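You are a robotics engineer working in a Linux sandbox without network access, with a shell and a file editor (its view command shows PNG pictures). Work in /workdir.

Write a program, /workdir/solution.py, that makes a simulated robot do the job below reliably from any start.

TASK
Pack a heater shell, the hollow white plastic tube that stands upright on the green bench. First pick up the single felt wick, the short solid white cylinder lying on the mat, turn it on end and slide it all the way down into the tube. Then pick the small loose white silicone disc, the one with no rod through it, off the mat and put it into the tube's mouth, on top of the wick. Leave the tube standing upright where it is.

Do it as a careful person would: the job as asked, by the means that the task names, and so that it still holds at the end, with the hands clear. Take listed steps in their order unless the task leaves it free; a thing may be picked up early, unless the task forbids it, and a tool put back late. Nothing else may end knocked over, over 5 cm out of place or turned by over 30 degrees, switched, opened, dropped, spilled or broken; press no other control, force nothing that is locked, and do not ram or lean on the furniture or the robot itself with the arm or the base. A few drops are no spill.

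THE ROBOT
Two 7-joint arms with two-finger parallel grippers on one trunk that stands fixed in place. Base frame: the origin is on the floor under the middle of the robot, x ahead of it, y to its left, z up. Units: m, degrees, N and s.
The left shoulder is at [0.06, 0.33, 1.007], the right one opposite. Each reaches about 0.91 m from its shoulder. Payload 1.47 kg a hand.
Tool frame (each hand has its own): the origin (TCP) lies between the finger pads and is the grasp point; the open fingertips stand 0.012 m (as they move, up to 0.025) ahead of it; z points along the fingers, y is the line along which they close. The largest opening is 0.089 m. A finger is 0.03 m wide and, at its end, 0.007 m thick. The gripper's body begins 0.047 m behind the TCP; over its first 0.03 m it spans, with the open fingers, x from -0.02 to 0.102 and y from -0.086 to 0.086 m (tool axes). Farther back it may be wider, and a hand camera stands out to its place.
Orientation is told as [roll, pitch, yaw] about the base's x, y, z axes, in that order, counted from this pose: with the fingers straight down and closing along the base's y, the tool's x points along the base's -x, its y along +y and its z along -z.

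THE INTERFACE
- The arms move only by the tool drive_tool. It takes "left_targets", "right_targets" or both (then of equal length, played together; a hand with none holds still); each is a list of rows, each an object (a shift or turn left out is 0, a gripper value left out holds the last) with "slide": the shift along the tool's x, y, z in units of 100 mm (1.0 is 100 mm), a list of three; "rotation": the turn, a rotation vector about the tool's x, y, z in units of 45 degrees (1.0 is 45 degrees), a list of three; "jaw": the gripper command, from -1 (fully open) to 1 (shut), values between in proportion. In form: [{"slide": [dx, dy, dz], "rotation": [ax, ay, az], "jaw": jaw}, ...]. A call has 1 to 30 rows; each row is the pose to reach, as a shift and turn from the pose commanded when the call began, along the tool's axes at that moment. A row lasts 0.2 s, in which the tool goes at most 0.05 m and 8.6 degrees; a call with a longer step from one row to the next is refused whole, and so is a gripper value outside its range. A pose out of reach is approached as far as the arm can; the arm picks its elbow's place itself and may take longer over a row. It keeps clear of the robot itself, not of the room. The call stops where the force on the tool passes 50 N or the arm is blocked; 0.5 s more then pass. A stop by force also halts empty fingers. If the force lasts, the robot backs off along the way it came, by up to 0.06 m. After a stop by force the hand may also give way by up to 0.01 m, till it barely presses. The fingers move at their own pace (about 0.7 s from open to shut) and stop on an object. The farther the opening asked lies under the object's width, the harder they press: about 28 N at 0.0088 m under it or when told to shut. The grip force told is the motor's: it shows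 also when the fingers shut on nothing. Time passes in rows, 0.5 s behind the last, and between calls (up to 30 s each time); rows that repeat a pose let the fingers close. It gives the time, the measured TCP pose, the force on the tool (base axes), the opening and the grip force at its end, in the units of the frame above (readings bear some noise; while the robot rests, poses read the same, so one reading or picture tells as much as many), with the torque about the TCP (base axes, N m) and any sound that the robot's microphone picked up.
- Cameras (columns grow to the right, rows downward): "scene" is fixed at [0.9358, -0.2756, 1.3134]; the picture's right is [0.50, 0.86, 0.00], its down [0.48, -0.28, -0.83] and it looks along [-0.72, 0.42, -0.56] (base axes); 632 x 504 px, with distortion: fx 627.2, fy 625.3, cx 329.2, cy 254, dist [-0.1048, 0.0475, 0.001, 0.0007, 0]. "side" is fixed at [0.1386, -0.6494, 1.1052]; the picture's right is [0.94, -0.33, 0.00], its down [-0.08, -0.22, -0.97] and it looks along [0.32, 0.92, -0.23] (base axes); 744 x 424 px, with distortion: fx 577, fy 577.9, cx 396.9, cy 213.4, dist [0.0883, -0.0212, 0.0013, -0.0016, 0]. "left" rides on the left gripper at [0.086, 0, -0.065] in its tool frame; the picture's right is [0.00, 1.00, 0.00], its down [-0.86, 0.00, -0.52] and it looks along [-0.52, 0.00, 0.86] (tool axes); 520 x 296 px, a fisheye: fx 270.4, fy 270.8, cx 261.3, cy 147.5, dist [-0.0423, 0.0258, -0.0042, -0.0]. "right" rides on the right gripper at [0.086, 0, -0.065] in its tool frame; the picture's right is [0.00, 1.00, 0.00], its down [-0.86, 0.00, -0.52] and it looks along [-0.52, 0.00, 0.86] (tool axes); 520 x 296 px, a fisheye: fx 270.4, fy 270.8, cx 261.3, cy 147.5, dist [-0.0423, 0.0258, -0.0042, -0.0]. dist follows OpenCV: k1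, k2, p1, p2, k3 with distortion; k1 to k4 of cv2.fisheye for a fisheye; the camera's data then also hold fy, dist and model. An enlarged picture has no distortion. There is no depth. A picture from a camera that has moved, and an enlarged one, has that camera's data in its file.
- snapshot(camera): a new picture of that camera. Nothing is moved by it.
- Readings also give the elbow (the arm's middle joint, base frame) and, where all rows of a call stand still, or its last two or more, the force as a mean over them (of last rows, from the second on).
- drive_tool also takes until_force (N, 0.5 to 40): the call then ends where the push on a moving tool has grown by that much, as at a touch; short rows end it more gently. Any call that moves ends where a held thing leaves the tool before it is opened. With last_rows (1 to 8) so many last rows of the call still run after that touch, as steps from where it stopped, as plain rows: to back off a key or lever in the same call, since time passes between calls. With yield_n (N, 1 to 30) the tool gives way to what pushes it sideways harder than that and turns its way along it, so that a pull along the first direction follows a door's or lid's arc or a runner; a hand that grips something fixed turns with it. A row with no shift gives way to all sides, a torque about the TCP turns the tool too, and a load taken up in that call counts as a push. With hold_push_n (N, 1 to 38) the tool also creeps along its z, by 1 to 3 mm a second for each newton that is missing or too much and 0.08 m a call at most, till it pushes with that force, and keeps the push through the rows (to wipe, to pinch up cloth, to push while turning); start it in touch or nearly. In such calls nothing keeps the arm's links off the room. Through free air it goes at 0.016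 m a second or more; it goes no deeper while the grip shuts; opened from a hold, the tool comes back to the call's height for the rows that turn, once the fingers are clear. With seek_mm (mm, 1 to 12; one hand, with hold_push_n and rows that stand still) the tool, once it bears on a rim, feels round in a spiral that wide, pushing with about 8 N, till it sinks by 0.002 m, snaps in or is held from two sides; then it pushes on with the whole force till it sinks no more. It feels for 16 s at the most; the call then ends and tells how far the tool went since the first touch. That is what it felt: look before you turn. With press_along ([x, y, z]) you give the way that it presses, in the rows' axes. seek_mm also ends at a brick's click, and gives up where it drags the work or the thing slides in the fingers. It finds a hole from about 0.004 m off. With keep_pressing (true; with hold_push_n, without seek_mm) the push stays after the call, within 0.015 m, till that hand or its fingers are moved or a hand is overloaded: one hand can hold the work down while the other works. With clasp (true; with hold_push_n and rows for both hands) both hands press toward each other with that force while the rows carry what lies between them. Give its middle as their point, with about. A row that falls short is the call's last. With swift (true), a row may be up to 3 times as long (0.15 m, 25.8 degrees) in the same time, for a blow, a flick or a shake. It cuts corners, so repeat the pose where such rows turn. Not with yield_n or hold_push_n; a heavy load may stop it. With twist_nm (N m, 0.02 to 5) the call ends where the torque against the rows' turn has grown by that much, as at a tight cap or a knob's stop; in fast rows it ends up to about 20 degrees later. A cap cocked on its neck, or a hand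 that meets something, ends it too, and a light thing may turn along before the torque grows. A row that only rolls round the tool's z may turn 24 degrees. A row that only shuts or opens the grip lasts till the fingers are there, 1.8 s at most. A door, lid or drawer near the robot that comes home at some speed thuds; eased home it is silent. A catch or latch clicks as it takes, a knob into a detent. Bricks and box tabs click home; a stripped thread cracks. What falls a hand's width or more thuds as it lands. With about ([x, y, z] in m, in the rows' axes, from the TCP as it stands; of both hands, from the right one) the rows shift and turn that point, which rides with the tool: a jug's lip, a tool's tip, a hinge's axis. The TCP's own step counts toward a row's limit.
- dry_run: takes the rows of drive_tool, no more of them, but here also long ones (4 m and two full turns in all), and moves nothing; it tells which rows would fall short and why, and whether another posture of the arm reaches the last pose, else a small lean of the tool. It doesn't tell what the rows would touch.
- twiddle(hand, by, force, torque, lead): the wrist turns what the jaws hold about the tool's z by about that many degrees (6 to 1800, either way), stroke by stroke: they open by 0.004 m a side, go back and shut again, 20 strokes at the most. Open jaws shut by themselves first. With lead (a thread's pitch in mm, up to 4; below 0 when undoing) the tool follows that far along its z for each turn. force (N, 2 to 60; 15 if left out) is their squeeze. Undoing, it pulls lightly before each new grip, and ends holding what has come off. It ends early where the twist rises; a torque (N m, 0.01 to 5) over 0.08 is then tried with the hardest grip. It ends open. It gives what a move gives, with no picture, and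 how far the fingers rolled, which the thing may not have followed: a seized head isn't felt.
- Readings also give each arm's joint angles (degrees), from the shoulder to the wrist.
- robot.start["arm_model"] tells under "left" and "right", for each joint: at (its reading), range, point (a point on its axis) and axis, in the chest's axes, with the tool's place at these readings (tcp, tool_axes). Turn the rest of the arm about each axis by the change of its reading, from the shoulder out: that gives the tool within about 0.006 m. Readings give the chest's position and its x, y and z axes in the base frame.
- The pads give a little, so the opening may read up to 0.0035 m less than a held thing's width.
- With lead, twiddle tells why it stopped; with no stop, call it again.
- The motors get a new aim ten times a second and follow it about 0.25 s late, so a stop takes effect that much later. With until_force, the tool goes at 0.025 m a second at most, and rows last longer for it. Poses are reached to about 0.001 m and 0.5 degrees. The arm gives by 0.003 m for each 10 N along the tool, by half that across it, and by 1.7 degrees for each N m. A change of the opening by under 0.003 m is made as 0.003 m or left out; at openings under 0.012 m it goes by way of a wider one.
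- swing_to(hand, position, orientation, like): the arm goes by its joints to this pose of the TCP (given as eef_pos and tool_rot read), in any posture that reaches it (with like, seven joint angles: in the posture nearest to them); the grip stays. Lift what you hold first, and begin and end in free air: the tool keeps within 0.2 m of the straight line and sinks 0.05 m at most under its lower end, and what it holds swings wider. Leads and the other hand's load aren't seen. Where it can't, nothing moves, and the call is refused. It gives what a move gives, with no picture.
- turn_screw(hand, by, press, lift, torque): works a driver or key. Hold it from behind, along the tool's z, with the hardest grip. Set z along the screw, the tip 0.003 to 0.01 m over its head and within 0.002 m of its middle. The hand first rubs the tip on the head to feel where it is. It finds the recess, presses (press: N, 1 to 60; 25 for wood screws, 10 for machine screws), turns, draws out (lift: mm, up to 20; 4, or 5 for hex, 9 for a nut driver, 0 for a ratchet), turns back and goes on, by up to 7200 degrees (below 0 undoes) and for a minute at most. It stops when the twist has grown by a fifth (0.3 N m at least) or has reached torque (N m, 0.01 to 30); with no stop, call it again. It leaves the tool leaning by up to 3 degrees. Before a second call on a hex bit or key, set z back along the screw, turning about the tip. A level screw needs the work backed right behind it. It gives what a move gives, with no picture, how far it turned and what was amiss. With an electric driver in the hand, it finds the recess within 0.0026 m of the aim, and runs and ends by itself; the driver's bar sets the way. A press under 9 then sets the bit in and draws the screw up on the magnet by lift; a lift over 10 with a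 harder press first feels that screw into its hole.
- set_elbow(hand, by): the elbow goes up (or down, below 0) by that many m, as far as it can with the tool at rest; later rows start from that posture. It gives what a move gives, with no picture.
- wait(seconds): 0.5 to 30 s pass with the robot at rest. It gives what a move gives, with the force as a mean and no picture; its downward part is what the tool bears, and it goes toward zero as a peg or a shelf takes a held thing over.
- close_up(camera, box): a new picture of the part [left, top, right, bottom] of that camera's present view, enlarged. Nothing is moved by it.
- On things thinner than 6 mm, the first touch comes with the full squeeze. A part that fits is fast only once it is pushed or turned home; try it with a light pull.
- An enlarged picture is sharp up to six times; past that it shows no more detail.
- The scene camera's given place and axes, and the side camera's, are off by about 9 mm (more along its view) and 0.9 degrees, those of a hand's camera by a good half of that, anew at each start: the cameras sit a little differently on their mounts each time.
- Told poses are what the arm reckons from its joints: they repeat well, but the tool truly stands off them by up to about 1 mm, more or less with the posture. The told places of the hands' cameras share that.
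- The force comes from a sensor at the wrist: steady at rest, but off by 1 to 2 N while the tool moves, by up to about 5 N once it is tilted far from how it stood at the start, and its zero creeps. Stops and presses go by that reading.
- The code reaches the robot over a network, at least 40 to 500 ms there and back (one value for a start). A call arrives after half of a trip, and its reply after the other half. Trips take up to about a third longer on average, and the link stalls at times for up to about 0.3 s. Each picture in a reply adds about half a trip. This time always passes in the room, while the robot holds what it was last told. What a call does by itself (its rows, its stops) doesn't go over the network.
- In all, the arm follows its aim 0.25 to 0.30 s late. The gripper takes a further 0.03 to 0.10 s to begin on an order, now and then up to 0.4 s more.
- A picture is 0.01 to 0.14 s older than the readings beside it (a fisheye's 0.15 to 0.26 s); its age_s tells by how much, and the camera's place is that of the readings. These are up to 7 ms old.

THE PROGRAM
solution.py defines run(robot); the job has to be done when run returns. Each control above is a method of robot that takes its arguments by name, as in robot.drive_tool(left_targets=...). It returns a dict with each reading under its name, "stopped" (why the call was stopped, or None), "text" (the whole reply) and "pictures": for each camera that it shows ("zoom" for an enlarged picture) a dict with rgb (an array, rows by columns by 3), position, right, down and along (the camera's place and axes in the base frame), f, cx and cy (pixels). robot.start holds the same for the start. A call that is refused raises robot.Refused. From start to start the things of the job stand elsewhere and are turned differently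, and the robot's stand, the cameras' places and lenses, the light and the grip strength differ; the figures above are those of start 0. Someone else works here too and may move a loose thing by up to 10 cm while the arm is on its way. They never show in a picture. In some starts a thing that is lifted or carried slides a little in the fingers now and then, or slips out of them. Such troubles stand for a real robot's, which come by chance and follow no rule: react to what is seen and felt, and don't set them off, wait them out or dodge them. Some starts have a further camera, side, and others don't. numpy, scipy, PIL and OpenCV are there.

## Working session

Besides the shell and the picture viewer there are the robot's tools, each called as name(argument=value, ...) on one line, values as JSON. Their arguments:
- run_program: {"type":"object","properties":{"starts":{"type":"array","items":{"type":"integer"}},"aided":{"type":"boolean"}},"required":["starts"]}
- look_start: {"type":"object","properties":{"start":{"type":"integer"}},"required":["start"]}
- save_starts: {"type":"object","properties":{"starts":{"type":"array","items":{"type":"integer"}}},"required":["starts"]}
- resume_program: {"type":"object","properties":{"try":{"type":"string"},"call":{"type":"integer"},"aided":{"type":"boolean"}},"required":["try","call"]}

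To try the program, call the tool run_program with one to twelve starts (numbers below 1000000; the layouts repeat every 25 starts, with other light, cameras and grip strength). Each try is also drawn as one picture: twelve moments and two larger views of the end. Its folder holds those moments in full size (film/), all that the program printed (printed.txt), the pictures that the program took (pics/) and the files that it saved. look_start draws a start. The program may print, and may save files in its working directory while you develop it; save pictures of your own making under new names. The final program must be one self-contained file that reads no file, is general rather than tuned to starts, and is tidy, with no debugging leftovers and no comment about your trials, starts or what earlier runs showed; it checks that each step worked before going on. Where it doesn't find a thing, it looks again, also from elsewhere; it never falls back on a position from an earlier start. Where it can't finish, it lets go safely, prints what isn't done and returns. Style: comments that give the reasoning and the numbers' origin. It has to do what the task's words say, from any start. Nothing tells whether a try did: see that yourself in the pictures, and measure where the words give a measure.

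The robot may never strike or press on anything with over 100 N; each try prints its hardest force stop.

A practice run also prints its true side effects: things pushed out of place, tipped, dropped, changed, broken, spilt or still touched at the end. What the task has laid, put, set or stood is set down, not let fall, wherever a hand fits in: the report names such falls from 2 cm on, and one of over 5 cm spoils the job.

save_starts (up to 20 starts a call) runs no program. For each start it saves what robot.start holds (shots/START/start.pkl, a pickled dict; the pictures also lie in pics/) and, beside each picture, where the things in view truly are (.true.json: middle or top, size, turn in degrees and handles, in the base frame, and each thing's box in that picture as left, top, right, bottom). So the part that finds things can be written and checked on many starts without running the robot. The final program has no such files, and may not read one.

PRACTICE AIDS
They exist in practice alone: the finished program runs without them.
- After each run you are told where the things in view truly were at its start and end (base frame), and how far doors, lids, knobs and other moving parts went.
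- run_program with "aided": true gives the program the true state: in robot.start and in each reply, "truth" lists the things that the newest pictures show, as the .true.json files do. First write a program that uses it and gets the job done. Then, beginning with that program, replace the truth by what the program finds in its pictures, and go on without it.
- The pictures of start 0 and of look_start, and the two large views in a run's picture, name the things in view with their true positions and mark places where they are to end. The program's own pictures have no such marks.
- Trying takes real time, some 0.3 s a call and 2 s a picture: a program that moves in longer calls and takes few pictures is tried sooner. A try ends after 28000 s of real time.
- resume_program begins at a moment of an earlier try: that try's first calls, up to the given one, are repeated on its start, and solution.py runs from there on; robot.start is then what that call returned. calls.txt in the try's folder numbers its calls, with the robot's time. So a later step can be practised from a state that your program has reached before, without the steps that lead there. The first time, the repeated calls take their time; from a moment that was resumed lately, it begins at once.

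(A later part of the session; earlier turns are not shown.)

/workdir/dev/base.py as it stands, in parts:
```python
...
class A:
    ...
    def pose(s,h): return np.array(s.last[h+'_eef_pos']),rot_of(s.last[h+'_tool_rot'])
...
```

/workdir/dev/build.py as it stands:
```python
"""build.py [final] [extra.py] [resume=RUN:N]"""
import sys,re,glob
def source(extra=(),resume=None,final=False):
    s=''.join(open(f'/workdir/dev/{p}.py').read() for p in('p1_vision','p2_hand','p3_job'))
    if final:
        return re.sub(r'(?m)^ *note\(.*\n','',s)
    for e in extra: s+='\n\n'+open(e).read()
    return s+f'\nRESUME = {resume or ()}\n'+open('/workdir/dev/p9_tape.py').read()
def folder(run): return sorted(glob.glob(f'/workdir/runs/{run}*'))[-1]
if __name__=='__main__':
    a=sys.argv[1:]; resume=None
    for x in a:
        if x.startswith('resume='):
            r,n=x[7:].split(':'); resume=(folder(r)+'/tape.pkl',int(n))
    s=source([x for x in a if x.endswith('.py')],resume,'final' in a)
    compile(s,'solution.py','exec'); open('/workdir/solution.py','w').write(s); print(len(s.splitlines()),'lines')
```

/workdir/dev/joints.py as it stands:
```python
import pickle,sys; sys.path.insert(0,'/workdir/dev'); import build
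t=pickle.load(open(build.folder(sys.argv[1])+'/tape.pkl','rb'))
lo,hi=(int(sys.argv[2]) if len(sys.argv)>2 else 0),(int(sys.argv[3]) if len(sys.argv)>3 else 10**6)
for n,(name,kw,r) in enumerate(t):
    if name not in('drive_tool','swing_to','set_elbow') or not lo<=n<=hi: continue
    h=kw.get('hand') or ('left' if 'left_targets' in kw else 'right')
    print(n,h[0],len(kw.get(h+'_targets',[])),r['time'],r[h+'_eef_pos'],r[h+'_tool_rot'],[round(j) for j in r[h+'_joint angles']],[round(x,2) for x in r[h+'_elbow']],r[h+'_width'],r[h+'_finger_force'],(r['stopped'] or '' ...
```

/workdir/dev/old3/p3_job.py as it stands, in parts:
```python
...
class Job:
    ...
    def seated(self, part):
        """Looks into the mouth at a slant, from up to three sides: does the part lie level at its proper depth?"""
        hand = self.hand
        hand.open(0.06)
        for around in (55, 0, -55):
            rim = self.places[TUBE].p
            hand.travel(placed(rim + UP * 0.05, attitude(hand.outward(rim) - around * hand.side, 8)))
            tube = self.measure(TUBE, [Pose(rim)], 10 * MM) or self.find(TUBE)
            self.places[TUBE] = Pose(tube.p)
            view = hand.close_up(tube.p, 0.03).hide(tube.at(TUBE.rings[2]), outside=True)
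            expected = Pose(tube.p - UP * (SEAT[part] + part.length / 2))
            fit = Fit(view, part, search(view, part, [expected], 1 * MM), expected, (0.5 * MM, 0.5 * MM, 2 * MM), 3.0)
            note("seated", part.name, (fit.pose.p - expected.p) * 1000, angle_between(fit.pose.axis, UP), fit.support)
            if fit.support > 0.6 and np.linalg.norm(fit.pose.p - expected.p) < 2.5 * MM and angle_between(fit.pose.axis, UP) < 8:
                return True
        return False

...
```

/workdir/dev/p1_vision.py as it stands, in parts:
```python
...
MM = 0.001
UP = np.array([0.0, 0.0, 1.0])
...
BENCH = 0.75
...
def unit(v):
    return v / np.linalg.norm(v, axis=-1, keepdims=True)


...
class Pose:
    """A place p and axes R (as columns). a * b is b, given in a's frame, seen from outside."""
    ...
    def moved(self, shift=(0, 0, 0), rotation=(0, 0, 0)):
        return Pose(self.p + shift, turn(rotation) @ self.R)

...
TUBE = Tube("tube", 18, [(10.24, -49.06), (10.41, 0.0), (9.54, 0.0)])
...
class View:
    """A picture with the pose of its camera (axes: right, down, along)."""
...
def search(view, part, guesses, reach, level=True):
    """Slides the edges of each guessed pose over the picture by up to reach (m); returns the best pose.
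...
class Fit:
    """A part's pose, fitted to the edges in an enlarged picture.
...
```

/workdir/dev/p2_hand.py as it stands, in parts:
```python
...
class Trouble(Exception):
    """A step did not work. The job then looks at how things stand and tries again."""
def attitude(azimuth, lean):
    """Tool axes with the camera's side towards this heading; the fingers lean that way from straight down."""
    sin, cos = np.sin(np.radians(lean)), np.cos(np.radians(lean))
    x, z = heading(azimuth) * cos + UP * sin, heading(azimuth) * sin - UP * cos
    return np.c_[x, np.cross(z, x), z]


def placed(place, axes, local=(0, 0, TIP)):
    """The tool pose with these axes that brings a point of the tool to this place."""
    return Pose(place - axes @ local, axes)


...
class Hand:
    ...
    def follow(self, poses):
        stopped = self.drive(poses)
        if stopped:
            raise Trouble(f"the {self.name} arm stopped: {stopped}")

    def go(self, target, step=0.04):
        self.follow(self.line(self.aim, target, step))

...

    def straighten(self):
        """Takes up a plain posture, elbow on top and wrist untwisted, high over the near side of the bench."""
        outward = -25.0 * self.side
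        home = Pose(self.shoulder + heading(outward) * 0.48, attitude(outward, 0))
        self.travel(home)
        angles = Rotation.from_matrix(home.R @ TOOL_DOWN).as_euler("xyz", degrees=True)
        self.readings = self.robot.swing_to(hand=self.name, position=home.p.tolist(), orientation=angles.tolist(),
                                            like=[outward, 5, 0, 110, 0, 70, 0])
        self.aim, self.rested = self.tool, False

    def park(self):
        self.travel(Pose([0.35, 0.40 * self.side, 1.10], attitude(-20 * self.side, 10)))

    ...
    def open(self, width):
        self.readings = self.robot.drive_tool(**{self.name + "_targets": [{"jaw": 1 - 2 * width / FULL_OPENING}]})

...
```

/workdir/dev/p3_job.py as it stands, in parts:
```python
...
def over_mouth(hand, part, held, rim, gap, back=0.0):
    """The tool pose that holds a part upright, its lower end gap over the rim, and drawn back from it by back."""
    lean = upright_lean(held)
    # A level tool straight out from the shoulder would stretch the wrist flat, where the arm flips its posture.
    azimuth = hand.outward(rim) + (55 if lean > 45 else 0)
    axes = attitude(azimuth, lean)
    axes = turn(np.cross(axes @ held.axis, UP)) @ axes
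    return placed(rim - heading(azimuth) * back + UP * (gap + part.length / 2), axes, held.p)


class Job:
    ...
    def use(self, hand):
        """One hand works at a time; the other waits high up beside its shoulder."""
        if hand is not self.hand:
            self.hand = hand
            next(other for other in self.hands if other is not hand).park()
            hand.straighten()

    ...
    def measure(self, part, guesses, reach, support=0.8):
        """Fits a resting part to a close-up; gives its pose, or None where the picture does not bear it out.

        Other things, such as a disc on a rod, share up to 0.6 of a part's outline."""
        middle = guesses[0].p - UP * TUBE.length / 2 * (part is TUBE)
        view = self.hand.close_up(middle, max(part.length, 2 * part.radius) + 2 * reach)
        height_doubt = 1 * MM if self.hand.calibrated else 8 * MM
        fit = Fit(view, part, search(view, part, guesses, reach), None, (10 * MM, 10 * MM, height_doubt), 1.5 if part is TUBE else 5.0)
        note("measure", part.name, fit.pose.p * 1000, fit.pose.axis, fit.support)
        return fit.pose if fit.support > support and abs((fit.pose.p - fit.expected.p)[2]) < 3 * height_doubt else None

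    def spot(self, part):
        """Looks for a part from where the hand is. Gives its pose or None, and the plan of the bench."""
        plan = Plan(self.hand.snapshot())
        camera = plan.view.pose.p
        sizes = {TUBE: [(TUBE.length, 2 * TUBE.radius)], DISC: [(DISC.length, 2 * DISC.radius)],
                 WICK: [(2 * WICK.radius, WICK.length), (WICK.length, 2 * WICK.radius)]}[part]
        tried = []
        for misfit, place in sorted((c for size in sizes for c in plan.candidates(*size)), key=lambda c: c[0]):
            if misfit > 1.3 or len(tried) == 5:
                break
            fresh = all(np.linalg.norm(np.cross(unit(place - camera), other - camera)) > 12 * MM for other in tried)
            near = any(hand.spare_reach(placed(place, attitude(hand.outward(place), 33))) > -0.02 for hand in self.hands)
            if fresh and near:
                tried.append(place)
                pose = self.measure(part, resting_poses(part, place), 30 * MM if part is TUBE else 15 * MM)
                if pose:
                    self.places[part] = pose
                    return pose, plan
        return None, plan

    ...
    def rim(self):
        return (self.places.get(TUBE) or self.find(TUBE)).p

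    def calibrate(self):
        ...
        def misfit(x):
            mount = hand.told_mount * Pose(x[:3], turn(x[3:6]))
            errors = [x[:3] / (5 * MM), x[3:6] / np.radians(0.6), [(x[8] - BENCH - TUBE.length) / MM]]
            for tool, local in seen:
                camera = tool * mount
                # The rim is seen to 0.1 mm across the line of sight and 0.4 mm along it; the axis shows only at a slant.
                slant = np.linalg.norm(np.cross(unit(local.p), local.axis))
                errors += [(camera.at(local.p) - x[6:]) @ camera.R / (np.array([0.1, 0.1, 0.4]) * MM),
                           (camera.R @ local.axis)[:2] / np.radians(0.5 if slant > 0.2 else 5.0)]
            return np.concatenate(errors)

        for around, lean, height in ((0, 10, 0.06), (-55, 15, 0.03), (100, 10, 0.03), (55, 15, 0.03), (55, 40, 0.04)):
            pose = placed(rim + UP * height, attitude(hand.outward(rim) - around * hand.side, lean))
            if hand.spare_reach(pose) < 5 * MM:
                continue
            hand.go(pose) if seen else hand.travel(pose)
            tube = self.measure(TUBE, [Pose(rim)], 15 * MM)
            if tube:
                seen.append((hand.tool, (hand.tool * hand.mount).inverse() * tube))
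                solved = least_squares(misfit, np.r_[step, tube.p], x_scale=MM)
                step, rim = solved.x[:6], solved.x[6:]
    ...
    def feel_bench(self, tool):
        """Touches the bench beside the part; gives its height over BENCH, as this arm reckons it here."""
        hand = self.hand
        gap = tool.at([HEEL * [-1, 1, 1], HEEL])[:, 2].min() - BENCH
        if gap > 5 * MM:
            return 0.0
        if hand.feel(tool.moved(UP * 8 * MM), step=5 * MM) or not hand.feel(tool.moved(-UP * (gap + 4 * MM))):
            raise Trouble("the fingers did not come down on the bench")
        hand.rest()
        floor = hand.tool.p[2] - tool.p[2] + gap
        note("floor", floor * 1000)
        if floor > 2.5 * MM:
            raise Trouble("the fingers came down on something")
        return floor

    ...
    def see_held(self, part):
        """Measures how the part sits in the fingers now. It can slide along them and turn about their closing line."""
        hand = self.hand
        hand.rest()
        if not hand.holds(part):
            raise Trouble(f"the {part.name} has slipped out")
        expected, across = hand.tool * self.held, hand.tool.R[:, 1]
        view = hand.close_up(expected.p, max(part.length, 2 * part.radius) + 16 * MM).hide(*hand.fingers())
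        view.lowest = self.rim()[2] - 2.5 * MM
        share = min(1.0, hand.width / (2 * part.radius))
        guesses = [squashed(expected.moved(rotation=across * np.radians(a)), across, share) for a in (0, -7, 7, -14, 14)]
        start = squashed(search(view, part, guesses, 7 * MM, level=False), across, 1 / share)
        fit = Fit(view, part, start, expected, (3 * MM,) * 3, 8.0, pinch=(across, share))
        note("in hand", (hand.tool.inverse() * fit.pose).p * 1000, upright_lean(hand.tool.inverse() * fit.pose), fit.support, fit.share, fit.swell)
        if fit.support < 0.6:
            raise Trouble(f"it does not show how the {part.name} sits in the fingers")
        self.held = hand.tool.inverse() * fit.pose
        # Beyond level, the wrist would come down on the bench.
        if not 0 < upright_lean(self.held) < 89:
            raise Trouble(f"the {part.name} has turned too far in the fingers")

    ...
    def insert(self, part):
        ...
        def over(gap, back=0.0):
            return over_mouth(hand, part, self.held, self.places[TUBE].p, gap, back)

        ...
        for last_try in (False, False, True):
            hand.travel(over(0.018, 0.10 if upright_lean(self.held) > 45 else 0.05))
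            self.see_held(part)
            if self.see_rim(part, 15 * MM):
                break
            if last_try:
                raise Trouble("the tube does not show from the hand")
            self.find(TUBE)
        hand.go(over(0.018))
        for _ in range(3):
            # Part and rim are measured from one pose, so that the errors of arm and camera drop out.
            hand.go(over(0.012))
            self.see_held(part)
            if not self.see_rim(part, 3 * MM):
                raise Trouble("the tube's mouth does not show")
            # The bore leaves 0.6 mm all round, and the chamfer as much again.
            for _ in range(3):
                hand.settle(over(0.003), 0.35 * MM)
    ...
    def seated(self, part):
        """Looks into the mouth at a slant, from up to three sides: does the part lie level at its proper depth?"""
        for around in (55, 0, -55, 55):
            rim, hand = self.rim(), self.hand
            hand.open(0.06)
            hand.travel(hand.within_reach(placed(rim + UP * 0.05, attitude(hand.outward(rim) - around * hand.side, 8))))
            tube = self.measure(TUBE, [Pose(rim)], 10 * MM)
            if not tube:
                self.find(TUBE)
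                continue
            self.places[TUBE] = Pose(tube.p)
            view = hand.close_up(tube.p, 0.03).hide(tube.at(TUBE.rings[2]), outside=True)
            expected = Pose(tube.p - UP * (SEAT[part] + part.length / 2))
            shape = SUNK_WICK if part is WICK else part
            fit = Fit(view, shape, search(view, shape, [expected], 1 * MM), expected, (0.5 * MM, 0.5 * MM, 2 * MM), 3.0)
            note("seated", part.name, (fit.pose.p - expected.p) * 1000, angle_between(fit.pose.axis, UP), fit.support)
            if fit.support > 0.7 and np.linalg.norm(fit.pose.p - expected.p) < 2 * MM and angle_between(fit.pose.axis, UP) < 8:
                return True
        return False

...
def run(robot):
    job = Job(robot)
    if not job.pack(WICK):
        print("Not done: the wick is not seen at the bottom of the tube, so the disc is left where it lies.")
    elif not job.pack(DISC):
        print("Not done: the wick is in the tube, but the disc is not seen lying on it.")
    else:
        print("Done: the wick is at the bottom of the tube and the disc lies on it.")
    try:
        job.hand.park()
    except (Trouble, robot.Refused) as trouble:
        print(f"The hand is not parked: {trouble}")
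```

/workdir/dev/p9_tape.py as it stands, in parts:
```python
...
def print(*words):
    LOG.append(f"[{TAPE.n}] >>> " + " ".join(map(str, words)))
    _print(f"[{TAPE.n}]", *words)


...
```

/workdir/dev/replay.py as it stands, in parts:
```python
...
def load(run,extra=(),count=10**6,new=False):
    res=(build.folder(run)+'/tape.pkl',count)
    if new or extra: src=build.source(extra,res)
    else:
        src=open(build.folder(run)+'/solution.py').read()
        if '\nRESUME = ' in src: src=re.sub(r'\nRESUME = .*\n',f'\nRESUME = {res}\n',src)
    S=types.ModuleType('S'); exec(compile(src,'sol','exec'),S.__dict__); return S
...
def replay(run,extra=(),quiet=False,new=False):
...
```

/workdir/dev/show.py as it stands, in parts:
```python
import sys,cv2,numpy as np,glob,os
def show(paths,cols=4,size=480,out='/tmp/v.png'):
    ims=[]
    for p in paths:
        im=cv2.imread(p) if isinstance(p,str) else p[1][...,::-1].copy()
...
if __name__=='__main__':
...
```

```bash
cd /workdir && python3 - <<'EOF'
import sys,pickle
t=pickle.load(open('runs/013_start67/tape.pkl','rb'))
s=t[0][2]; print({k:v for k,v in s.items() if k.startswith('left')})
print(t[2][2]['text'][-900:]); print(t[84][2]['text'][-600:])
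for a in ('left','right'): print(s['arm_model'][a]['range'])
import glob,numpy as np
for f in sorted(glob.glob('shots/*/start.pkl'),key=lambda f:int(f.split('/')[1])):
    s=pickle.load(open(f,'rb')); print(f.split('/')[1],s['left_eef_pos'],s['left_tool_rot'],np.round(s['left_joint angles']).astype(int).tolist(),s['right_eef_pos'],np.round(s['right_joint angles']).astype(int).tolist())
EOF
python3 dev/joints.py 013_start67 1 6; python3 dev/joints.py 013_start67 82 86; for s in 65 66 71; do echo == $s; grep -v "measure\|settle" runs/013_start$s/log.txt; done
```

```text
{'left_eef_pos': [0.4152, 0.3361, 1.0708], 'left_tool_rot': [0.0, 0.0, 0.1], 'left_contact_force': [0.0, 0.0, 0.0], 'left_wrist_torque': [0.0, 0.0, 0.0], 'left_width': 0.0888, 'left_finger_force': 0.2, 'left_joint angles': [-63.0, -38.3, 44.3, 121.8, 25.7, 87.9, 153.5], 'left_elbow': [0.0239, 0.1782, 1.26]}
 5.5
left_eef_pos: [0.3104, 0.3778, 1.0897]
left_tool_rot: [0.1, 6.7, 104.6]
left_contact_force: [0.0, -0.1, 0.0]
left_wrist_torque: [0.01, -0.01, 0.0]
left_width: 0.0888
left_finger_force: 0.0
left_joint angles: [-147.0, -95.7, 22.8, 120.1, 44.7, 154.2, 175.2]
left_elbow: [0.32, 0.186, 1.026]
left hand out of reach, approached as far as the arm can: row 1 (row 1: the arm would meet the robot's body; short by 0.007 m and 8.0 degrees)
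right_eef_pos: [0.3853, -0.0738, 1.0663]
right_tool_rot: [0.0, 0.0, 0.0]
right_contact_force: [0.2, 0.1, 0.4]
right_wrist_torque: [-0.02, 0.03, 0.0]
right_width: 0.0888
right_finger_force: 0.0
right_joint angles: [42.0, -12.7, -3.4, 113.9, -0.8, 78.7, -141.1]
right_elbow: [0.0522, -0.3409, 1.304]
left joints allow a turn about the tool's z of: [360.0, 0.0]
chest position: [-0.0001, -0.0, 1.0069]
chest axes: [[1.0, 0.0, 0.0], [0.0, 1.0, 0.0], [0.0, 0.0, 1.0]]
out of reach, approached as far as the arm can: row 3 (row 3: the arm would meet the robot's body; short by 0.036 m and 6.0 degrees)
right_eef_pos: [0.3506, -0.4006, 1.0999]
right_tool_rot: [0.1, 10.0, -159.9]
right_contact_force: [0.1, -0.1, 0.5]
right_wrist_torque: [0.01, 0.03, -0.01]
right_width: 0.0601
right_finger_force: 0.2
right_joint angles: [2.6, -43.2, -13.4, 132.6, -4.6, 80.9, -27.7]
right_elbow: [-0.103, -0.3499, 1.255]
left joints allow a turn about the tool's z of: [360.0, 0.0]
chest position: [-0.0001, -0.0, 1.0069]
chest axes: [[1.0, 0.0, 0.0], [0.0, 1.0, 0.0], [0.0, 0.0, 1.0]]
[[-175.0, 175.0], [-116.0, 118.0], [-175.0, 175.0], [-3.0, 181.0], [-175.0, 175.0], [-95.0, 178.0], [-175.0, 175.0]]
[[-175.0, 175.0], [-116.0, 118.0], [-175.0, 175.0], [-3.0, 181.0], [-175.0, 175.0], [-95.0, 178.0], [-175.0, 175.0]]
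0 [0.423, 0.1882, 1.0417] [0.0, -0.1, 0.1] [96, -39, -56, 120, -32, 85, -130] [0.3766, -0.1069, 1.0956] [54, -18, -16, 114, -5, 84, -140]
1 [0.3745, 0.1151, 1.1032] [0.0, 0.0, 0.0] [52, -19, -14, 113, -4, 85, -141] [0.4219, -0.1901, 1.0526] [66, -23, -37, 120, -14, 79, -146]
2 [0.4398, 0.1419, 1.0156] [0.0, 0.0, -0.1] [55, -12, -26, 120, -5, 71, -149] [0.411, -0.2134, 1.0898] [90, -40, -49, 116, -29, 92, -133]
3 [0.4084, 0.216, 1.0839] [0.1, 0.1, 0.0] [71, -30, -40, 118, -19, 86, -143] [0.3554, -0.1646, 1.0934] [61, -30, -24, 122, -12, 86, -139]
4 [0.4297, 0.3177, 1.0221] [0.0, 0.0, 0.0] [-62, -37, 50, 127, 28, 80, 156] [0.4474, -0.1177, 1.032] [36, -7, -7, 114, -1, 73, -151]
5 [0.4053, 0.2246, 1.0422] [-0.1, 0.0, 0.1] [90, -46, -51, 125, -34, 88, -130] [0.3777, -0.1032, 1.1013] [54, -18, -16, 112, -5, 85, -140]
6 [0.4754, 0.221, 1.0775] [-0.1, -0.1, 0.0] [104, -39, -64, 107, -35, 92, -136] [0.3795, -0.097, 1.0673] [50, -17, -12, 117, -3, 79, -141]
7 [0.3874, 0.2526, 1.0525] [0.1, 0.0, 0.0] [68, -39, -40, 128, -24, 85, -142] [0.3692, -0.1312, 1.1075] [58, -22, -20, 114, -7, 87, -140]
8 [0.3472, 0.1814, 1.1208] [0.0, 0.0, 0.1] [60, -32, -22, 118, -12, 92, -140] [0.4601, -0.187, 1.0407] [96, -29, -62, 115, -26, 80, -138]
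9 [0.4458, 0.1244, 1.0557] [0.0, 0.0, 0.0] [40, -8, -11, 111, -2, 77, -150] [0.3488, -0.1781, 1.1127] [61, -32, -23, 119, -12, 90, -139]
10 [0.4166, 0.2013, 1.0298] [0.0, 0.0, 0.0] [72, -28, -42, 125, -19, 77, -143] [0.3597, -0.1551, 1.0908] [61, -28, -23, 121, -11, 86, -139]
11 [0.4399, 0.143, 1.0141] [0.0, 0.0, 0.0] [47, -11, -20, 120, -4, 70, -150] [0.3657, -0.1389, 1.0773] [59, -25, -21, 121, -9, 82, -140]
12 [0.3962, 0.2397, 1.0958] [0.0, 0.0, 0.1] [70, -35, -38, 119, -21, 90, -143] [0.427, -0.179, 1.0294] [66, -21, -38, 123, -13, 74, -146]
13 [0.4051, 0.2224, 1.0631] [0.1, -0.1, -0.1] [70, -32, -40, 123, -20, 84, -143] [0.3722, -0.1218, 1.0779] [57, -21, -19, 119, -7, 82, -140]
14 [0.3758, 0.1098, 1.0813] [0.0, 0.0, 0.1] [51, -19, -14, 116, -4, 82, -141] [0.4297, -0.1716, 1.0681] [66, -19, -36, 116, -11, 80, -147]
15 [0.4413, 0.2389, 1.0605] [-0.1, -0.1, 0.0] [72, -27, -47, 118, -20, 82, -148] [0.4133, -0.2084, 1.0533] [90, -40, -52, 121, -30, 87, -132]
16 [0.4159, 0.2032, 1.0308] [0.1, 0.0, 0.0] [93, -42, -55, 124, -33, 85, -130] [0.4504, -0.1057, 1.032] [31, -6, -1, 112, 0, 73, -150]
17 [0.4519, 0.2848, 1.0255] [0.0, 0.0, 0.0] [93, -51, -60, 120, -42, 90, -136] [0.4746, -0.1209, 1.0132] [22, -2, 4, 112, 0, 70, -153]
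18 [0.4495, 0.11, 1.0472] [0.0, 0.1, 0.1] [37, -6, -7, 110, -1, 76, -150] [0.4535, -0.2892, 1.0419] [85, -41, -58, 119, -34, 86, -143]
19 [0.3663, 0.1392, 1.0812] [-0.1, 0.0, 0.2] [48, -24, -13, 120, -5, 82, -143] [0.4428, -0.1339, 1.0121] [58, -10, -28, 119, -5, 70, -149]
20 [0.3688, 0.1308, 1.1147] [0.0, 0.0, 0.0] [57, -22, -19, 113, -7, 88, -140] [0.4392, -0.1457, 1.0196] [65, -14, -36, 120, -8, 72, -147]
21 [0.4315, 0.1667, 1.0239] [0.0, 0.0, 0.0] [92, -29, -57, 121, -25, 77, -135] [0.4468, -0.2411, 1.0182] [90, -39, -59, 122, -34, 82, -138]
22 [0.4339, 0.1607, 1.0736] [0.0, 0.0, 0.1] [51, -15, -23, 113, -6, 80, -150] [0.4173, -0.2, 1.0648] [91, -38, -52, 118, -29, 88, -132]
23 [0.3653, 0.1404, 1.1139] [0.0, 0.0, 0.0] [44, -23, -10, 115, -4, 88, -144] [0.4008, -0.2312, 1.0851] [89, -45, -48, 118, -32, 94, -132]
24 [0.5078, 0.2291, 1.0535] [-0.1, -0.1, 0.0] [109, -38, -73, 105, -36, 88, -138] [0.4501, -0.1079, 1.0144] [31, -6, -2, 115, 0, 70, -150]
25 [0.3557, 0.1635, 1.0905] [0.0, 0.0, 0.1] [65, -31, -26, 122, -13, 86, -137] [0.4332, -0.1635, 1.0485] [66, -18, -36, 118, -11, 77, -147]
26 [0.4314, 0.1673, 1.0294] [0.0, 0.0, 0.0] [40, -15, -14, 121, -4, 73, -153] [0.4624, -0.1961, 1.041] [96, -30, -63, 115, -27, 81, -139]
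27 [0.43, 0.1718, 1.062] [0.0, 0.0, 0.1] [74, -21, -42, 116, -14, 80, -144] [0.4294, -0.1723, 1.0563] [66, -19, -36, 118, -12, 79, -146]
28 [0.4031, 0.2275, 1.0915] [-0.1, 0.0, 0.0] [60, -29, -33, 119, -15, 86, -148] [0.3516, -0.1726, 1.1191] [61, -30, -23, 118, -11, 91, -139]
29 [0.4158, 0.203, 1.097] [0.0, 0.0, 0.0] [93, -39, -51, 113, -29, 93, -132] [0.3825, -0.0841, 1.1054] [45, -14, -6, 109, -2, 85, -141]
30 [0.4125, 0.2099, 1.0771] [0.0, 0.0, 0.0] [71, -29, -40, 119, -18, 85, -143] [0.3683, -0.1334, 1.1139] [58, -23, -20, 114, -7, 88, -140]
31 [0.4134, 0.2072, 1.0326] [0.1, 0.0, 0.0] [71, -29, -42, 126, -20, 78, -143] [0.3701, -0.1275, 1.0892] [58, -22, -20, 117, -8, 84, -140]
32 [0.4122, 0.2102, 1.1207] [0.0, 0.0, 0.0] [92, -38, -49, 110, -28, 97, -134] [0.5215, -0.0844, 1.0452] [10, 9, 20, 94, -3, 78, -150]
33 [0.3419, 0.1903, 1.1205] [0.0, 0.0, -0.1] [65, -35, -26, 119, -14, 93, -137] [0.4418, -0.1367, 1.0629] [77, -15, -44, 112, -10, 79, -144]
34 [0.3782, 0.1007, 1.1182] [0.0, 0.0, 0.0] [51, -16, -12, 108, -3, 88, -141] [0.3868, -0.2537, 1.0713] [63, -37, -36, 125, -21, 86, -146]
35 [0.411, 0.2129, 1.0581] [0.0, 0.1, 0.1] [71, -30, -41, 122, -19, 82, -143] [0.4373, -0.1517, 1.0434] [66, -15, -36, 117, -9, 76, -147]
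36 [0.4123, 0.21, 1.0906] [0.0, 0.1, 0.1] [58, -24, -31, 117, -12, 85, -149] [0.3636, -0.1449, 1.1009] [61, -26, -23, 118, -10, 86, -139]
37 [0.3559, 0.1625, 1.1089] [0.0, 0.0, 0.0] [65, -30, -26, 118, -12, 89, -137] [0.438, -0.1482, 1.0539] [64, -14, -34, 115, -8, 77, -147]
38 [0.4111, 0.2129, 1.0274] [0.0, 0.0, 0.0] [57, -26, -32, 128, -14, 75, -149] [0.3504, -0.1751, 1.1129] [61, -31, -23, 119, -12, 90, -139]
39 [0.4417, 0.1384, 1.0195] [-0.1, 0.0, 0.2] [60, -11, -31, 119, -6, 71, -148] [0.4351, -0.1566, 1.0472] [66, -16, -36, 117, -10, 76, -147]
1 l 20 4.7 [0.3106, 0.3778, 1.0898] [0.0, 6.6, 104.8] [-147, -96, 23, 120, 45, 154, 175] [0.32, 0.19, 1.02] 0.0888 0.1 
2 l 9 5.5 [0.3104, 0.3778, 1.0897] [0.1, 6.7, 104.6] [-147, -96, 23, 120, 45, 154, 175] [0.32, 0.19, 1.03] 0.0888 0.0 
3 r 1 6.3 [0.3853, -0.0738, 1.0663] [0.0, 0.0, 0.0] [42, -13, -3, 114, -1, 79, -141] [0.05, -0.34, 1.3] 0.0888 0.1 
4 r 20 11.0 [0.5812, -0.077, 0.9987] [0.0, 17.3, -139.7] [34, 8, -10, 107, 8, 48, -21] [0.14, -0.29, 1.29] 0.0888 0.1 
5 r 4 12.4 [0.6034, -0.0765, 0.9913] [0.0, 19.2, -155.0] [36, 11, -12, 106, 3, 44, -2] [0.15, -0.28, 1.28] 0.0888 0.1 
83 r 16 110.0 [0.3506, -0.4006, 1.0999] [0.1, 10.0, -159.9] [3, -43, -13, 133, -5, 81, -28] [-0.1, -0.35, 1.25] 0.0601 0.0 
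84 l 13 111.3 [0.3108, 0.3771, 1.0901] [0.1, 6.7, 104.6] [-147, -96, 23, 120, 45, 154, 175] [0.32, 0.18, 1.03] 0.0888 0.0 
85 l 1 112.1 [0.3108, 0.377, 1.0901] [0.1, 6.7, 104.6] [-147, -96, 23, 120, 45, 154, 175] [0.32, 0.18, 1.03] 0.0888 0.1 
86 l 15 113.3 [0.3108, 0.377, 1.0901] [0.1, 6.7, 104.6] [-147, -96, 23, 120, 45, 154, 175] [0.32, 0.18, 1.03] 0.0888 0.0 
== 65
[30] calibrated 5 [-3.35, 0.82, -1.24] [0.04, 0.22, -0.4] [650.53, 15.6, 800.93] 1.37
[36] grip right [-44.36, -7.0] 2.24
[43] floor 0.76
[46] misjudged [0.0, 0.0, 0.16]
[49] gripped 13.5 6.4
[49] held [-18.95, -0.0, 21.89] 83.3
[54] in hand [-19.0, -0.09, 21.38] 82.87 0.83 0.79 0.54
[55] rim [-0.31, -0.55, -1.29] 0.99 part at [-8.58, -100.41, 19.21]
[59] in hand [-20.54, -0.03, 20.97] 84.2 0.94 0.79 0.55
[60] rim [0.04, 0.05, 0.6] 0.95 part at [0.05, -0.89, 9.63]
[63] in hand [-20.55, -0.03, 20.98] 84.21 0.94 0.79 0.53
[67] in hand [-21.21, 0.25, 21.76] 83.65 0.82 0.8 0.55
[67] entered 22.15 of 22.89 False [-0.19, 0.34] [-32.4, 78.3, 61.8, 93.0, 43.7, 36.5, -130.9]
[75] seated wick [0.18, -0.13, 0.09] 1.01 1.0
[86] grip right [40.0, 20.0] 0.11
[93] floor 0.68
[96] misjudged [0.0, 0.0, -0.75]
[101] gripped 17.5 7.6
[101] held [-12.6, -0.0, 24.83] 20.1
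[105] in hand [-12.85, -0.03, 25.12] 20.27 1.0 1.0 0.8
[106] rim [-0.49, 0.9, 0.17] 1.0 part at [-42.64, -26.58, 17.82]
[110] in hand [-12.86, -0.03, 25.13] 20.27 0.94 1.0 0.8
[111] rim [0.19, -0.28, -0.34] 0.98 part at [0.04, 0.57, 12.72]
[120] in hand [-12.74, -0.04, 25.02] 20.22 0.96 1.0 0.78
[123] in hand [-13.15, -0.05, 25.35] 20.88 0.72 1.0 0.76
[123] entered 1.72 of 1.75 False [0.53, 0.38] [27.5, 38.7, 3.3, 92.5, -2.9, 28.9, 1.5]
[131] seated disc [0.01, -0.28, 0.25] 0.4 1.0
[131] >>> Done: the wick is at the bottom of the tube and the disc lies on it.
== 66
[58] calibrated 5 [4.82, 0.79, -19.7] [0.53, 0.26, -0.22] [615.03, 49.55, 799.58] 3.94
[64] grip right [-44.75, -7.0] 2.4
[71] floor 0.06
[74] misjudged [0.0, 0.0, 0.28]
[77] gripped 13.7 5.9
[77] held [-19.81, 0.0, 21.49] 83.3
[82] in hand [-20.54, 0.04, 20.64] 82.64 0.95 0.81 0.56
[83] rim [0.23, 0.39, -0.35] 0.92 part at [-0.98, -101.08, 17.67]
[87] in hand [-20.59, -0.01, 20.74] 82.6 0.93 0.8 0.57
[88] rim [-0.04, -0.2, 0.2] 0.98 part at [-0.27, 0.32, 11.85]
[95] in hand [-20.51, 0.02, 20.64] 82.63 0.93 0.8 0.55
[99] in hand [-20.96, -0.0, 21.22] 82.22 0.88 0.81 0.56
[99] entered 22.32 of 22.7 False [-0.45, 0.15] [-15.9, 61.2, 40.5, 93.5, 71.0, 51.3, -142.2]
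[107] seated wick [-0.48, 0.22, -0.01] 1.05 0.74
[118] grip right [0.0, 20.0] 1.18
[125] floor -0.02
[128] misjudged [0.0, 0.0, -0.2]
[131] gripped 17.5 8.1
[131] held [-12.59, -0.0, 25.05] 19.9
[135] in hand [-12.99, 0.03, 25.16] 20.23 0.98 1.0 0.79
[136] rim [-0.06, 0.28, -0.28] 0.99 part at [-41.51, -28.89, 18.03]
[140] in hand [-12.86, 0.08, 24.98] 20.25 0.98 1.0 0.79
[141] rim [-0.15, 0.01, 0.04] 1.0 part at [0.37, 0.27, 12.16]
[150] in hand [-13.1, 0.05, 25.25] 20.56 0.96 1.0 0.91
[153] in hand [-12.89, 0.08, 25.0] 20.38 0.96 1.0 0.91
[153] entered -0.47 of 2.12 True [0.11, 0.33] [32.6, 36.2, 2.1, 96.8, -3.0, 26.5, 2.1]
[156] in hand [-13.11, 0.04, 25.23] 20.56 0.96 1.0 0.84
[157] rim [0.46, -0.5, 0.01] 0.97 part at [-0.97, -0.01, 11.23]
[166] in hand [-12.76, 0.06, 24.9] 20.24 0.94 1.0 0.77
[169] in hand [-12.93, 0.05, 25.08] 20.61 0.92 1.0 0.86
[169] entered 1.26 of 1.67 False [0.21, -0.14] [31.9, 36.5, 2.7, 96.6, -2.6, 26.9, 1.6]
[177] seated disc [-0.35, 0.07, -0.31] 0.89 1.0
[177] >>> Done: the wick is at the bottom of the tube and the disc lies on it.
== 71
[30] calibrated 5 [-0.6, -1.39, 5.04] [-0.77, -0.01, -0.29] [579.98, 15.16, 801.06] 1.29
[36] grip right [135.35, -7.0] 2.89
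[43] floor 1.66
[46] misjudged [0.0, 0.0, 0.88]
[49] gripped 13.3 5.8
[49] held [-19.45, 0.0, 21.91] 82.9
[53] in hand [-19.47, 0.1, 21.36] 82.92 0.94 0.78 0.55
[54] rim [-0.14, -0.92, -1.64] 0.95 part at [-2.23, -99.86, 20.04]
[58] in hand [-19.41, 0.1, 21.3] 82.9 0.92 0.78 0.53
[59] rim [0.06, 0.05, 0.58] 1.0 part at [-0.24, 0.14, 11.73]
[68] in hand [-19.49, 0.08, 21.37] 82.91 0.92 0.78 0.53
[72] in hand [-19.95, 0.09, 21.96] 82.42 0.86 0.78 0.55
[72] entered 21.53 of 21.86 False [0.14, 0.44] [-19.0, 53.2, 36.3, 104.8, 77.8, 56.0, -149.2]
[80] seated wick [-0.45, -0.07, 0.13] 1.24 0.95
[91] grip right [30.0, 20.0] 0.07
[98] floor 1.78
[101] misjudged [0.0, 0.0, -0.23]
[104] gripped 17.1 7.3
[104] held [-13.23, -0.0, 24.71] 20.0
[108] in hand [-13.35, 0.09, 24.62] 20.28 0.98 1.0 0.72
[109] rim [-0.63, 0.28, -0.09] 0.97 part at [-41.49, -27.92, 17.73]
[113] in hand [-13.54, 0.06, 24.81] 20.29 0.98 1.0 0.71
[114] rim [0.43, -0.11, 0.19] 1.0 part at [-0.67, 0.36, 11.07]
[117] in hand [-13.53, 0.04, 24.82] 20.17 0.98 1.0 0.76
[120] in hand [-13.53, 0.04, 24.81] 20.52 0.96 1.0 0.75
[120] entered -0.26 of 1.94 True [0.4, -0.17] [32.4, 28.3, 1.1, 109.6, -0.6, 22.1, 0.2]
[123] in hand [-13.6, 0.04, 24.86] 20.61 0.98 1.0 0.69
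[124] rim [-0.25, 0.65, 0.04] 1.0 part at [0.17, -0.68, 11.45]
[137] in hand [-13.53, 0.04, 24.8] 20.52 0.98 1.0 0.75
[142] in hand [-13.52, 0.04, 24.8] 20.51 0.98 1.0 0.76
[145] in hand [-13.9, 0.05, 25.11] 20.89 0.92 1.01 0.77
[145] entered 1.93 of 1.84 False [-0.41, -0.03] [32.2, 28.3, 1.5, 110.2, -0.6, 21.0, 0.3]
[153] seated disc [-0.34, 0.2, -0.71] 0.48 1.0
[153] >>> Done: the wick is at the bottom of the tube and the disc lies on it.
```

```bash
cd /workdir && head -32 runs/013_start66/log.txt; python3 dev/replay.py 013_start66 9 107
```

```text
[9] measure tube [519.07, 10.54, 797.3] [-0.01, 0.0, 1.0] 0.2
[10] measure tube [607.05, 52.19, 779.77] [0.01, 0.0, 1.0] 0.61
[11] measure tube [652.64, 161.88, 802.6] [0.01, -0.02, 1.0] 0.2
[12] measure tube [580.55, 421.68, 803.33] [-0.0, -0.0, 1.0] 0.04
[13] measure tube [575.57, 89.38, 759.75] [-0.04, 0.08, 1.0] 0.4
[17] measure tube [501.49, 0.26, 801.12] [-0.02, -0.02, 1.0] 0.15
[21] measure tube [610.86, 51.32, 789.79] [0.01, 0.0, 1.0] 0.39
[22] measure tube [542.23, 21.29, 800.56] [0.01, 0.0, 1.0] 0.24
[23] measure tube [630.51, 396.3, 800.42] [0.0, 0.0, 1.0] 0.0
[24] measure tube [752.68, 180.86, 789.21] [-0.03, -0.0, 1.0] 0.28
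[34] measure tube [527.31, 20.88, 802.38] [-0.02, -0.01, 1.0] 0.21
[35] measure tube [618.76, 46.01, 798.62] [-0.01, 0.0, 1.0] 1.0
[39] measure wick [512.43, 10.16, 754.69] [-0.71, 0.7, -0.02] 1.0
[46] measure tube [605.22, 49.94, 781.69] [0.01, 0.01, 1.0] 0.97
[49] measure tube [610.46, 57.08, 798.37] [0.01, -0.0, 1.0] 0.94
[52] measure tube [615.29, 49.33, 799.05] [-0.0, 0.0, 1.0] 1.0
[55] measure tube [614.93, 49.64, 799.5] [-0.0, 0.0, 1.0] 0.98
[58] measure tube [615.09, 49.53, 799.74] [-0.0, 0.0, 1.0] 1.0
[58] calibrated 5 [4.82, 0.79, -19.7] [0.53, 0.26, -0.22] [615.03, 49.55, 799.58] 3.94
[64] measure wick [508.69, 13.42, 757.9] [-0.71, 0.7, -0.01] 1.0
[64] grip right [-44.75, -7.0] 2.4
[68] measure wick [508.8, 14.39, 758.25] [-0.71, 0.7, 0.0] 1.0
[71] floor 0.06
[74] measure wick [509.11, 14.08, 758.29] [-0.71, 0.7, 0.0] 0.82
[74] misjudged [0.0, 0.0, 0.28]
[76] settle [0.36, -0.31, -0.12]
[77] gripped 13.7 5.9
[77] held [-19.81, 0.0, 21.49] 83.3
[82] in hand [-20.54, 0.04, 20.64] 82.64 0.95 0.81 0.56
[83] rim [0.23, 0.39, -0.35] 0.92 part at [-0.98, -101.08, 17.67]
[87] in hand [-20.59, -0.01, 20.74] 82.6 0.93 0.8 0.57
[88] rim [-0.04, -0.2, 0.2] 0.98 part at [-0.27, 0.32, 11.85]
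```

View /tmp/v.png

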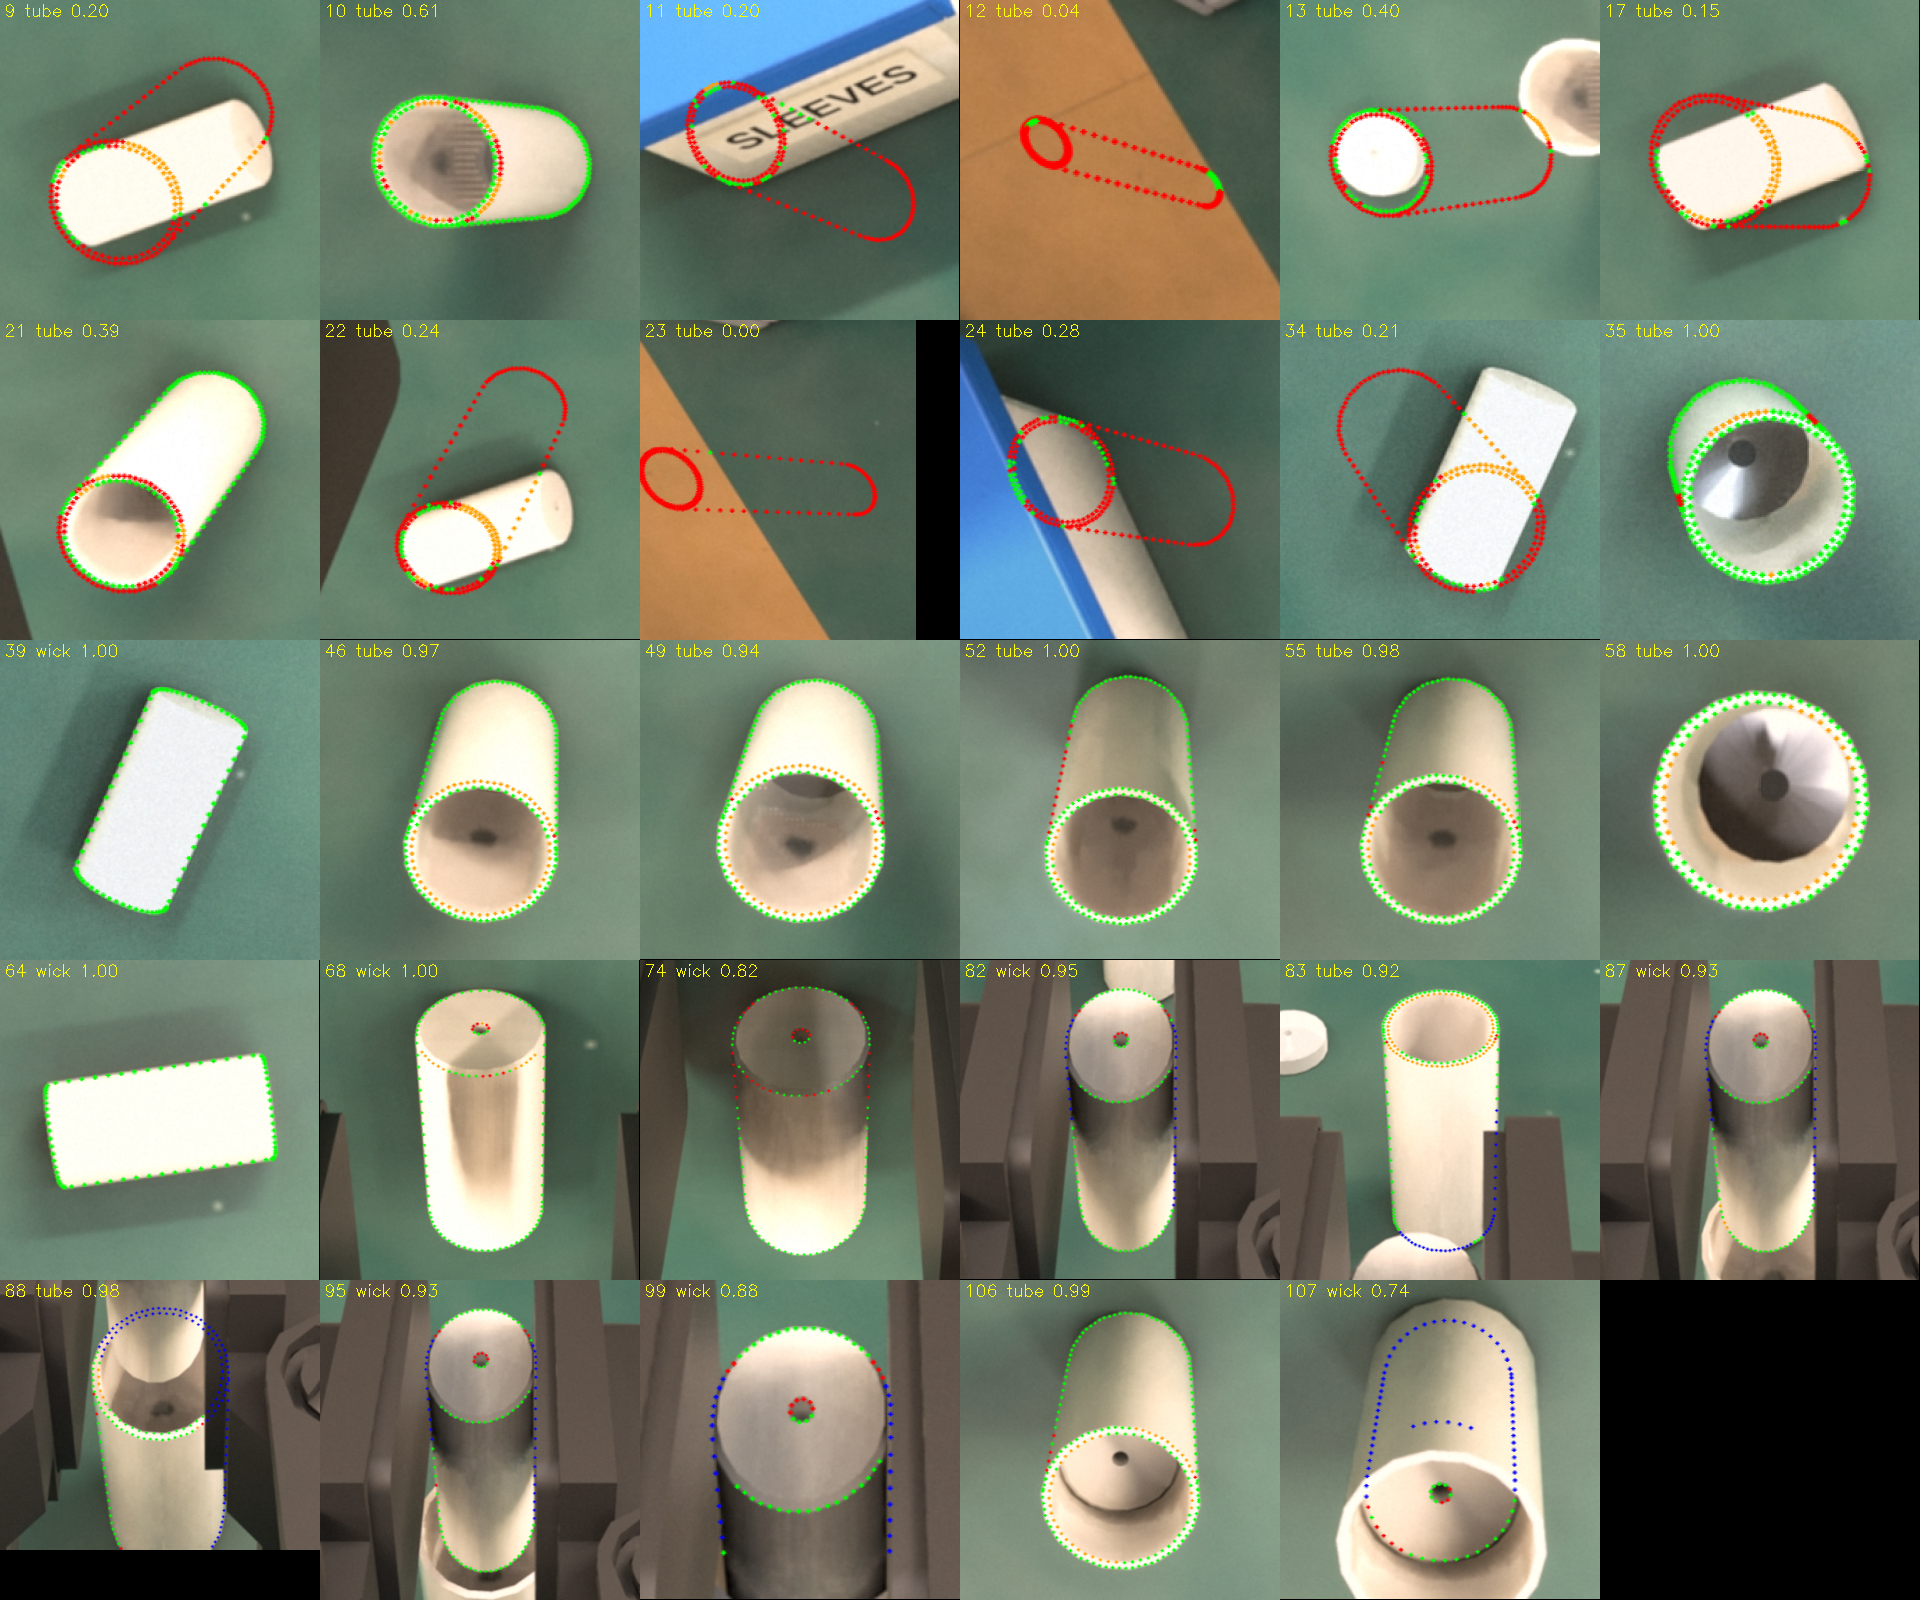

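```bash
cd /workdir && python3 - <<'EOF'
def rep(a,b):
    global s
    assert s.count(a)==1,(s.count(a),a)
    s=s.replace(a,b)
p='/workdir/dev/p2_hand.py'; s=open(p).read()
rep('''    def straighten(self):''','''    def unwind(self):
        """The wrist may start rolled half a turn either way. Its last joint tells which way leads back."""
        roll = -self.side * np.radians(self.readings[self.name + "_joint angles"][6])
        self.follow([self.aim.moved(rotation=UP * roll * share) for share in np.linspace(0.04, 0.4, 10)])

    def straighten(self):''')
rep('''like=[outward, 5, 0, 110, 0, 70, 0])''','''like=[25, 5, 0, 110, 0, 70, 0])''')
open(p,'w').write(s)
p='/workdir/dev/p3_job.py'; s=open(p).read()
rep('''        if hand is not self.hand:
            self.hand = hand
''','''        if not self.hand:
            for each in self.hands:
                each.unwind()
        if hand is not self.hand:
            self.hand = hand
''')
rep('''    try:
        job.hand.park()
    except (Trouble, robot.Refused) as trouble:
        print(f"The hand is not parked: {trouble}")
''','''    try:
        if job.hand:
            job.hand.park()
    except (Trouble, robot.Refused) as trouble:
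        print(f"The hand is not parked: {trouble}")
''')
rep('''(55 if lean > 45 else 0)''','''(-55 * hand.side if lean > 45 else 0)''')
rep('''        height_doubt = 1 * MM if self.hand.calibrated else 8 * MM
''','''        height_doubt = 1 * MM
        if not self.hand.calibrated:
            # Along its view the camera sits some 8 mm off its told place, and now and then three times that.
            height_doubt, sight = 8 * MM, unit(middle - view.pose.p)
            guesses = [guess.moved(sight * off * MM) for guess in guesses for off in (0, -10, 10, -20, 20)]
''')
rep('''abs((fit.pose.p - fit.expected.p)[2]) < 3 * height_doubt else None''','''abs((fit.pose.p - fit.expected.p)[2]) < 2 * height_doubt + 3 * MM else None''')
rep('''        tried = []
''','''        # What lies in the tube's mouth is not to be taken for a part on the mat.
        tried = [self.places[TUBE].p] if part is not TUBE and TUBE in self.places else []
''')
rep('''len(tried) == 5''','''len(tried) == 6''')
rep('''            errors = [x[:3] / (5 * MM), x[3:6]''','''            errors = [x[:3] / (np.array([4, 4, 10]) * MM), x[3:6]''')
rep('''            pose = placed(rim + UP * height, attitude(''','''            pose = placed(np.r_[rim[:2], BENCH + TUBE.length + height], attitude(''')
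rep('''        if floor > 2.5 * MM:''','''        if floor > 4 * MM:''')
rep('''        if fit.support < 0.6:
            raise Trouble(f"it does''','''        if fit.support < 0.5:
            raise Trouble(f"it does''')
rep('''        hand.go(over(0.018))
        for _ in range(3):''','''        hand.go(over(0.018))
        for _ in range(5):''')
rep('''fit.support > 0.7 and np.linalg.norm''','''fit.support > 0.6 and np.linalg.norm''')
open(p,'w').write(s)
EOF
python3 dev/build.py; python3 - <<'EOF'
import sys,time; sys.path.insert(0,'/workdir/dev')
import replay as RP, numpy as np
S,fits=RP.replay('013_start66',quiet=True); N=RP.load('013_start66',new=True); F=dict(fits)
for n in (10,21):
    f=F[n]; v=N.View(f.view.picture,N.Pose(f.view.pose.p,f.view.pose.R)); g=N.Pose(f.args[0][2].p); sight=N.unit(g.p-v.pose.p); t=time.time()
    st=N.search(v,N.TUBE,[g.moved(sight*o*1e-3) for o in (0,-10,10,-20,20)],0.03)
    fit=N.Fit(v,N.TUBE,st,None,(.01,.01,.008),1.5); print(n,st.p,fit.pose.p,fit.support,time.time()-t)
EOF
```

```text
1061 lines
10 [0.60690648 0.05183674 0.78133503] [0.60700691 0.05230417 0.7793512 ] 0.8723404255319149 0.10416746139526367
21 [0.60701452 0.05218215 0.78297427] [0.61079396 0.05133014 0.78967736] 0.39285714285714285 0.10118746757507324
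```

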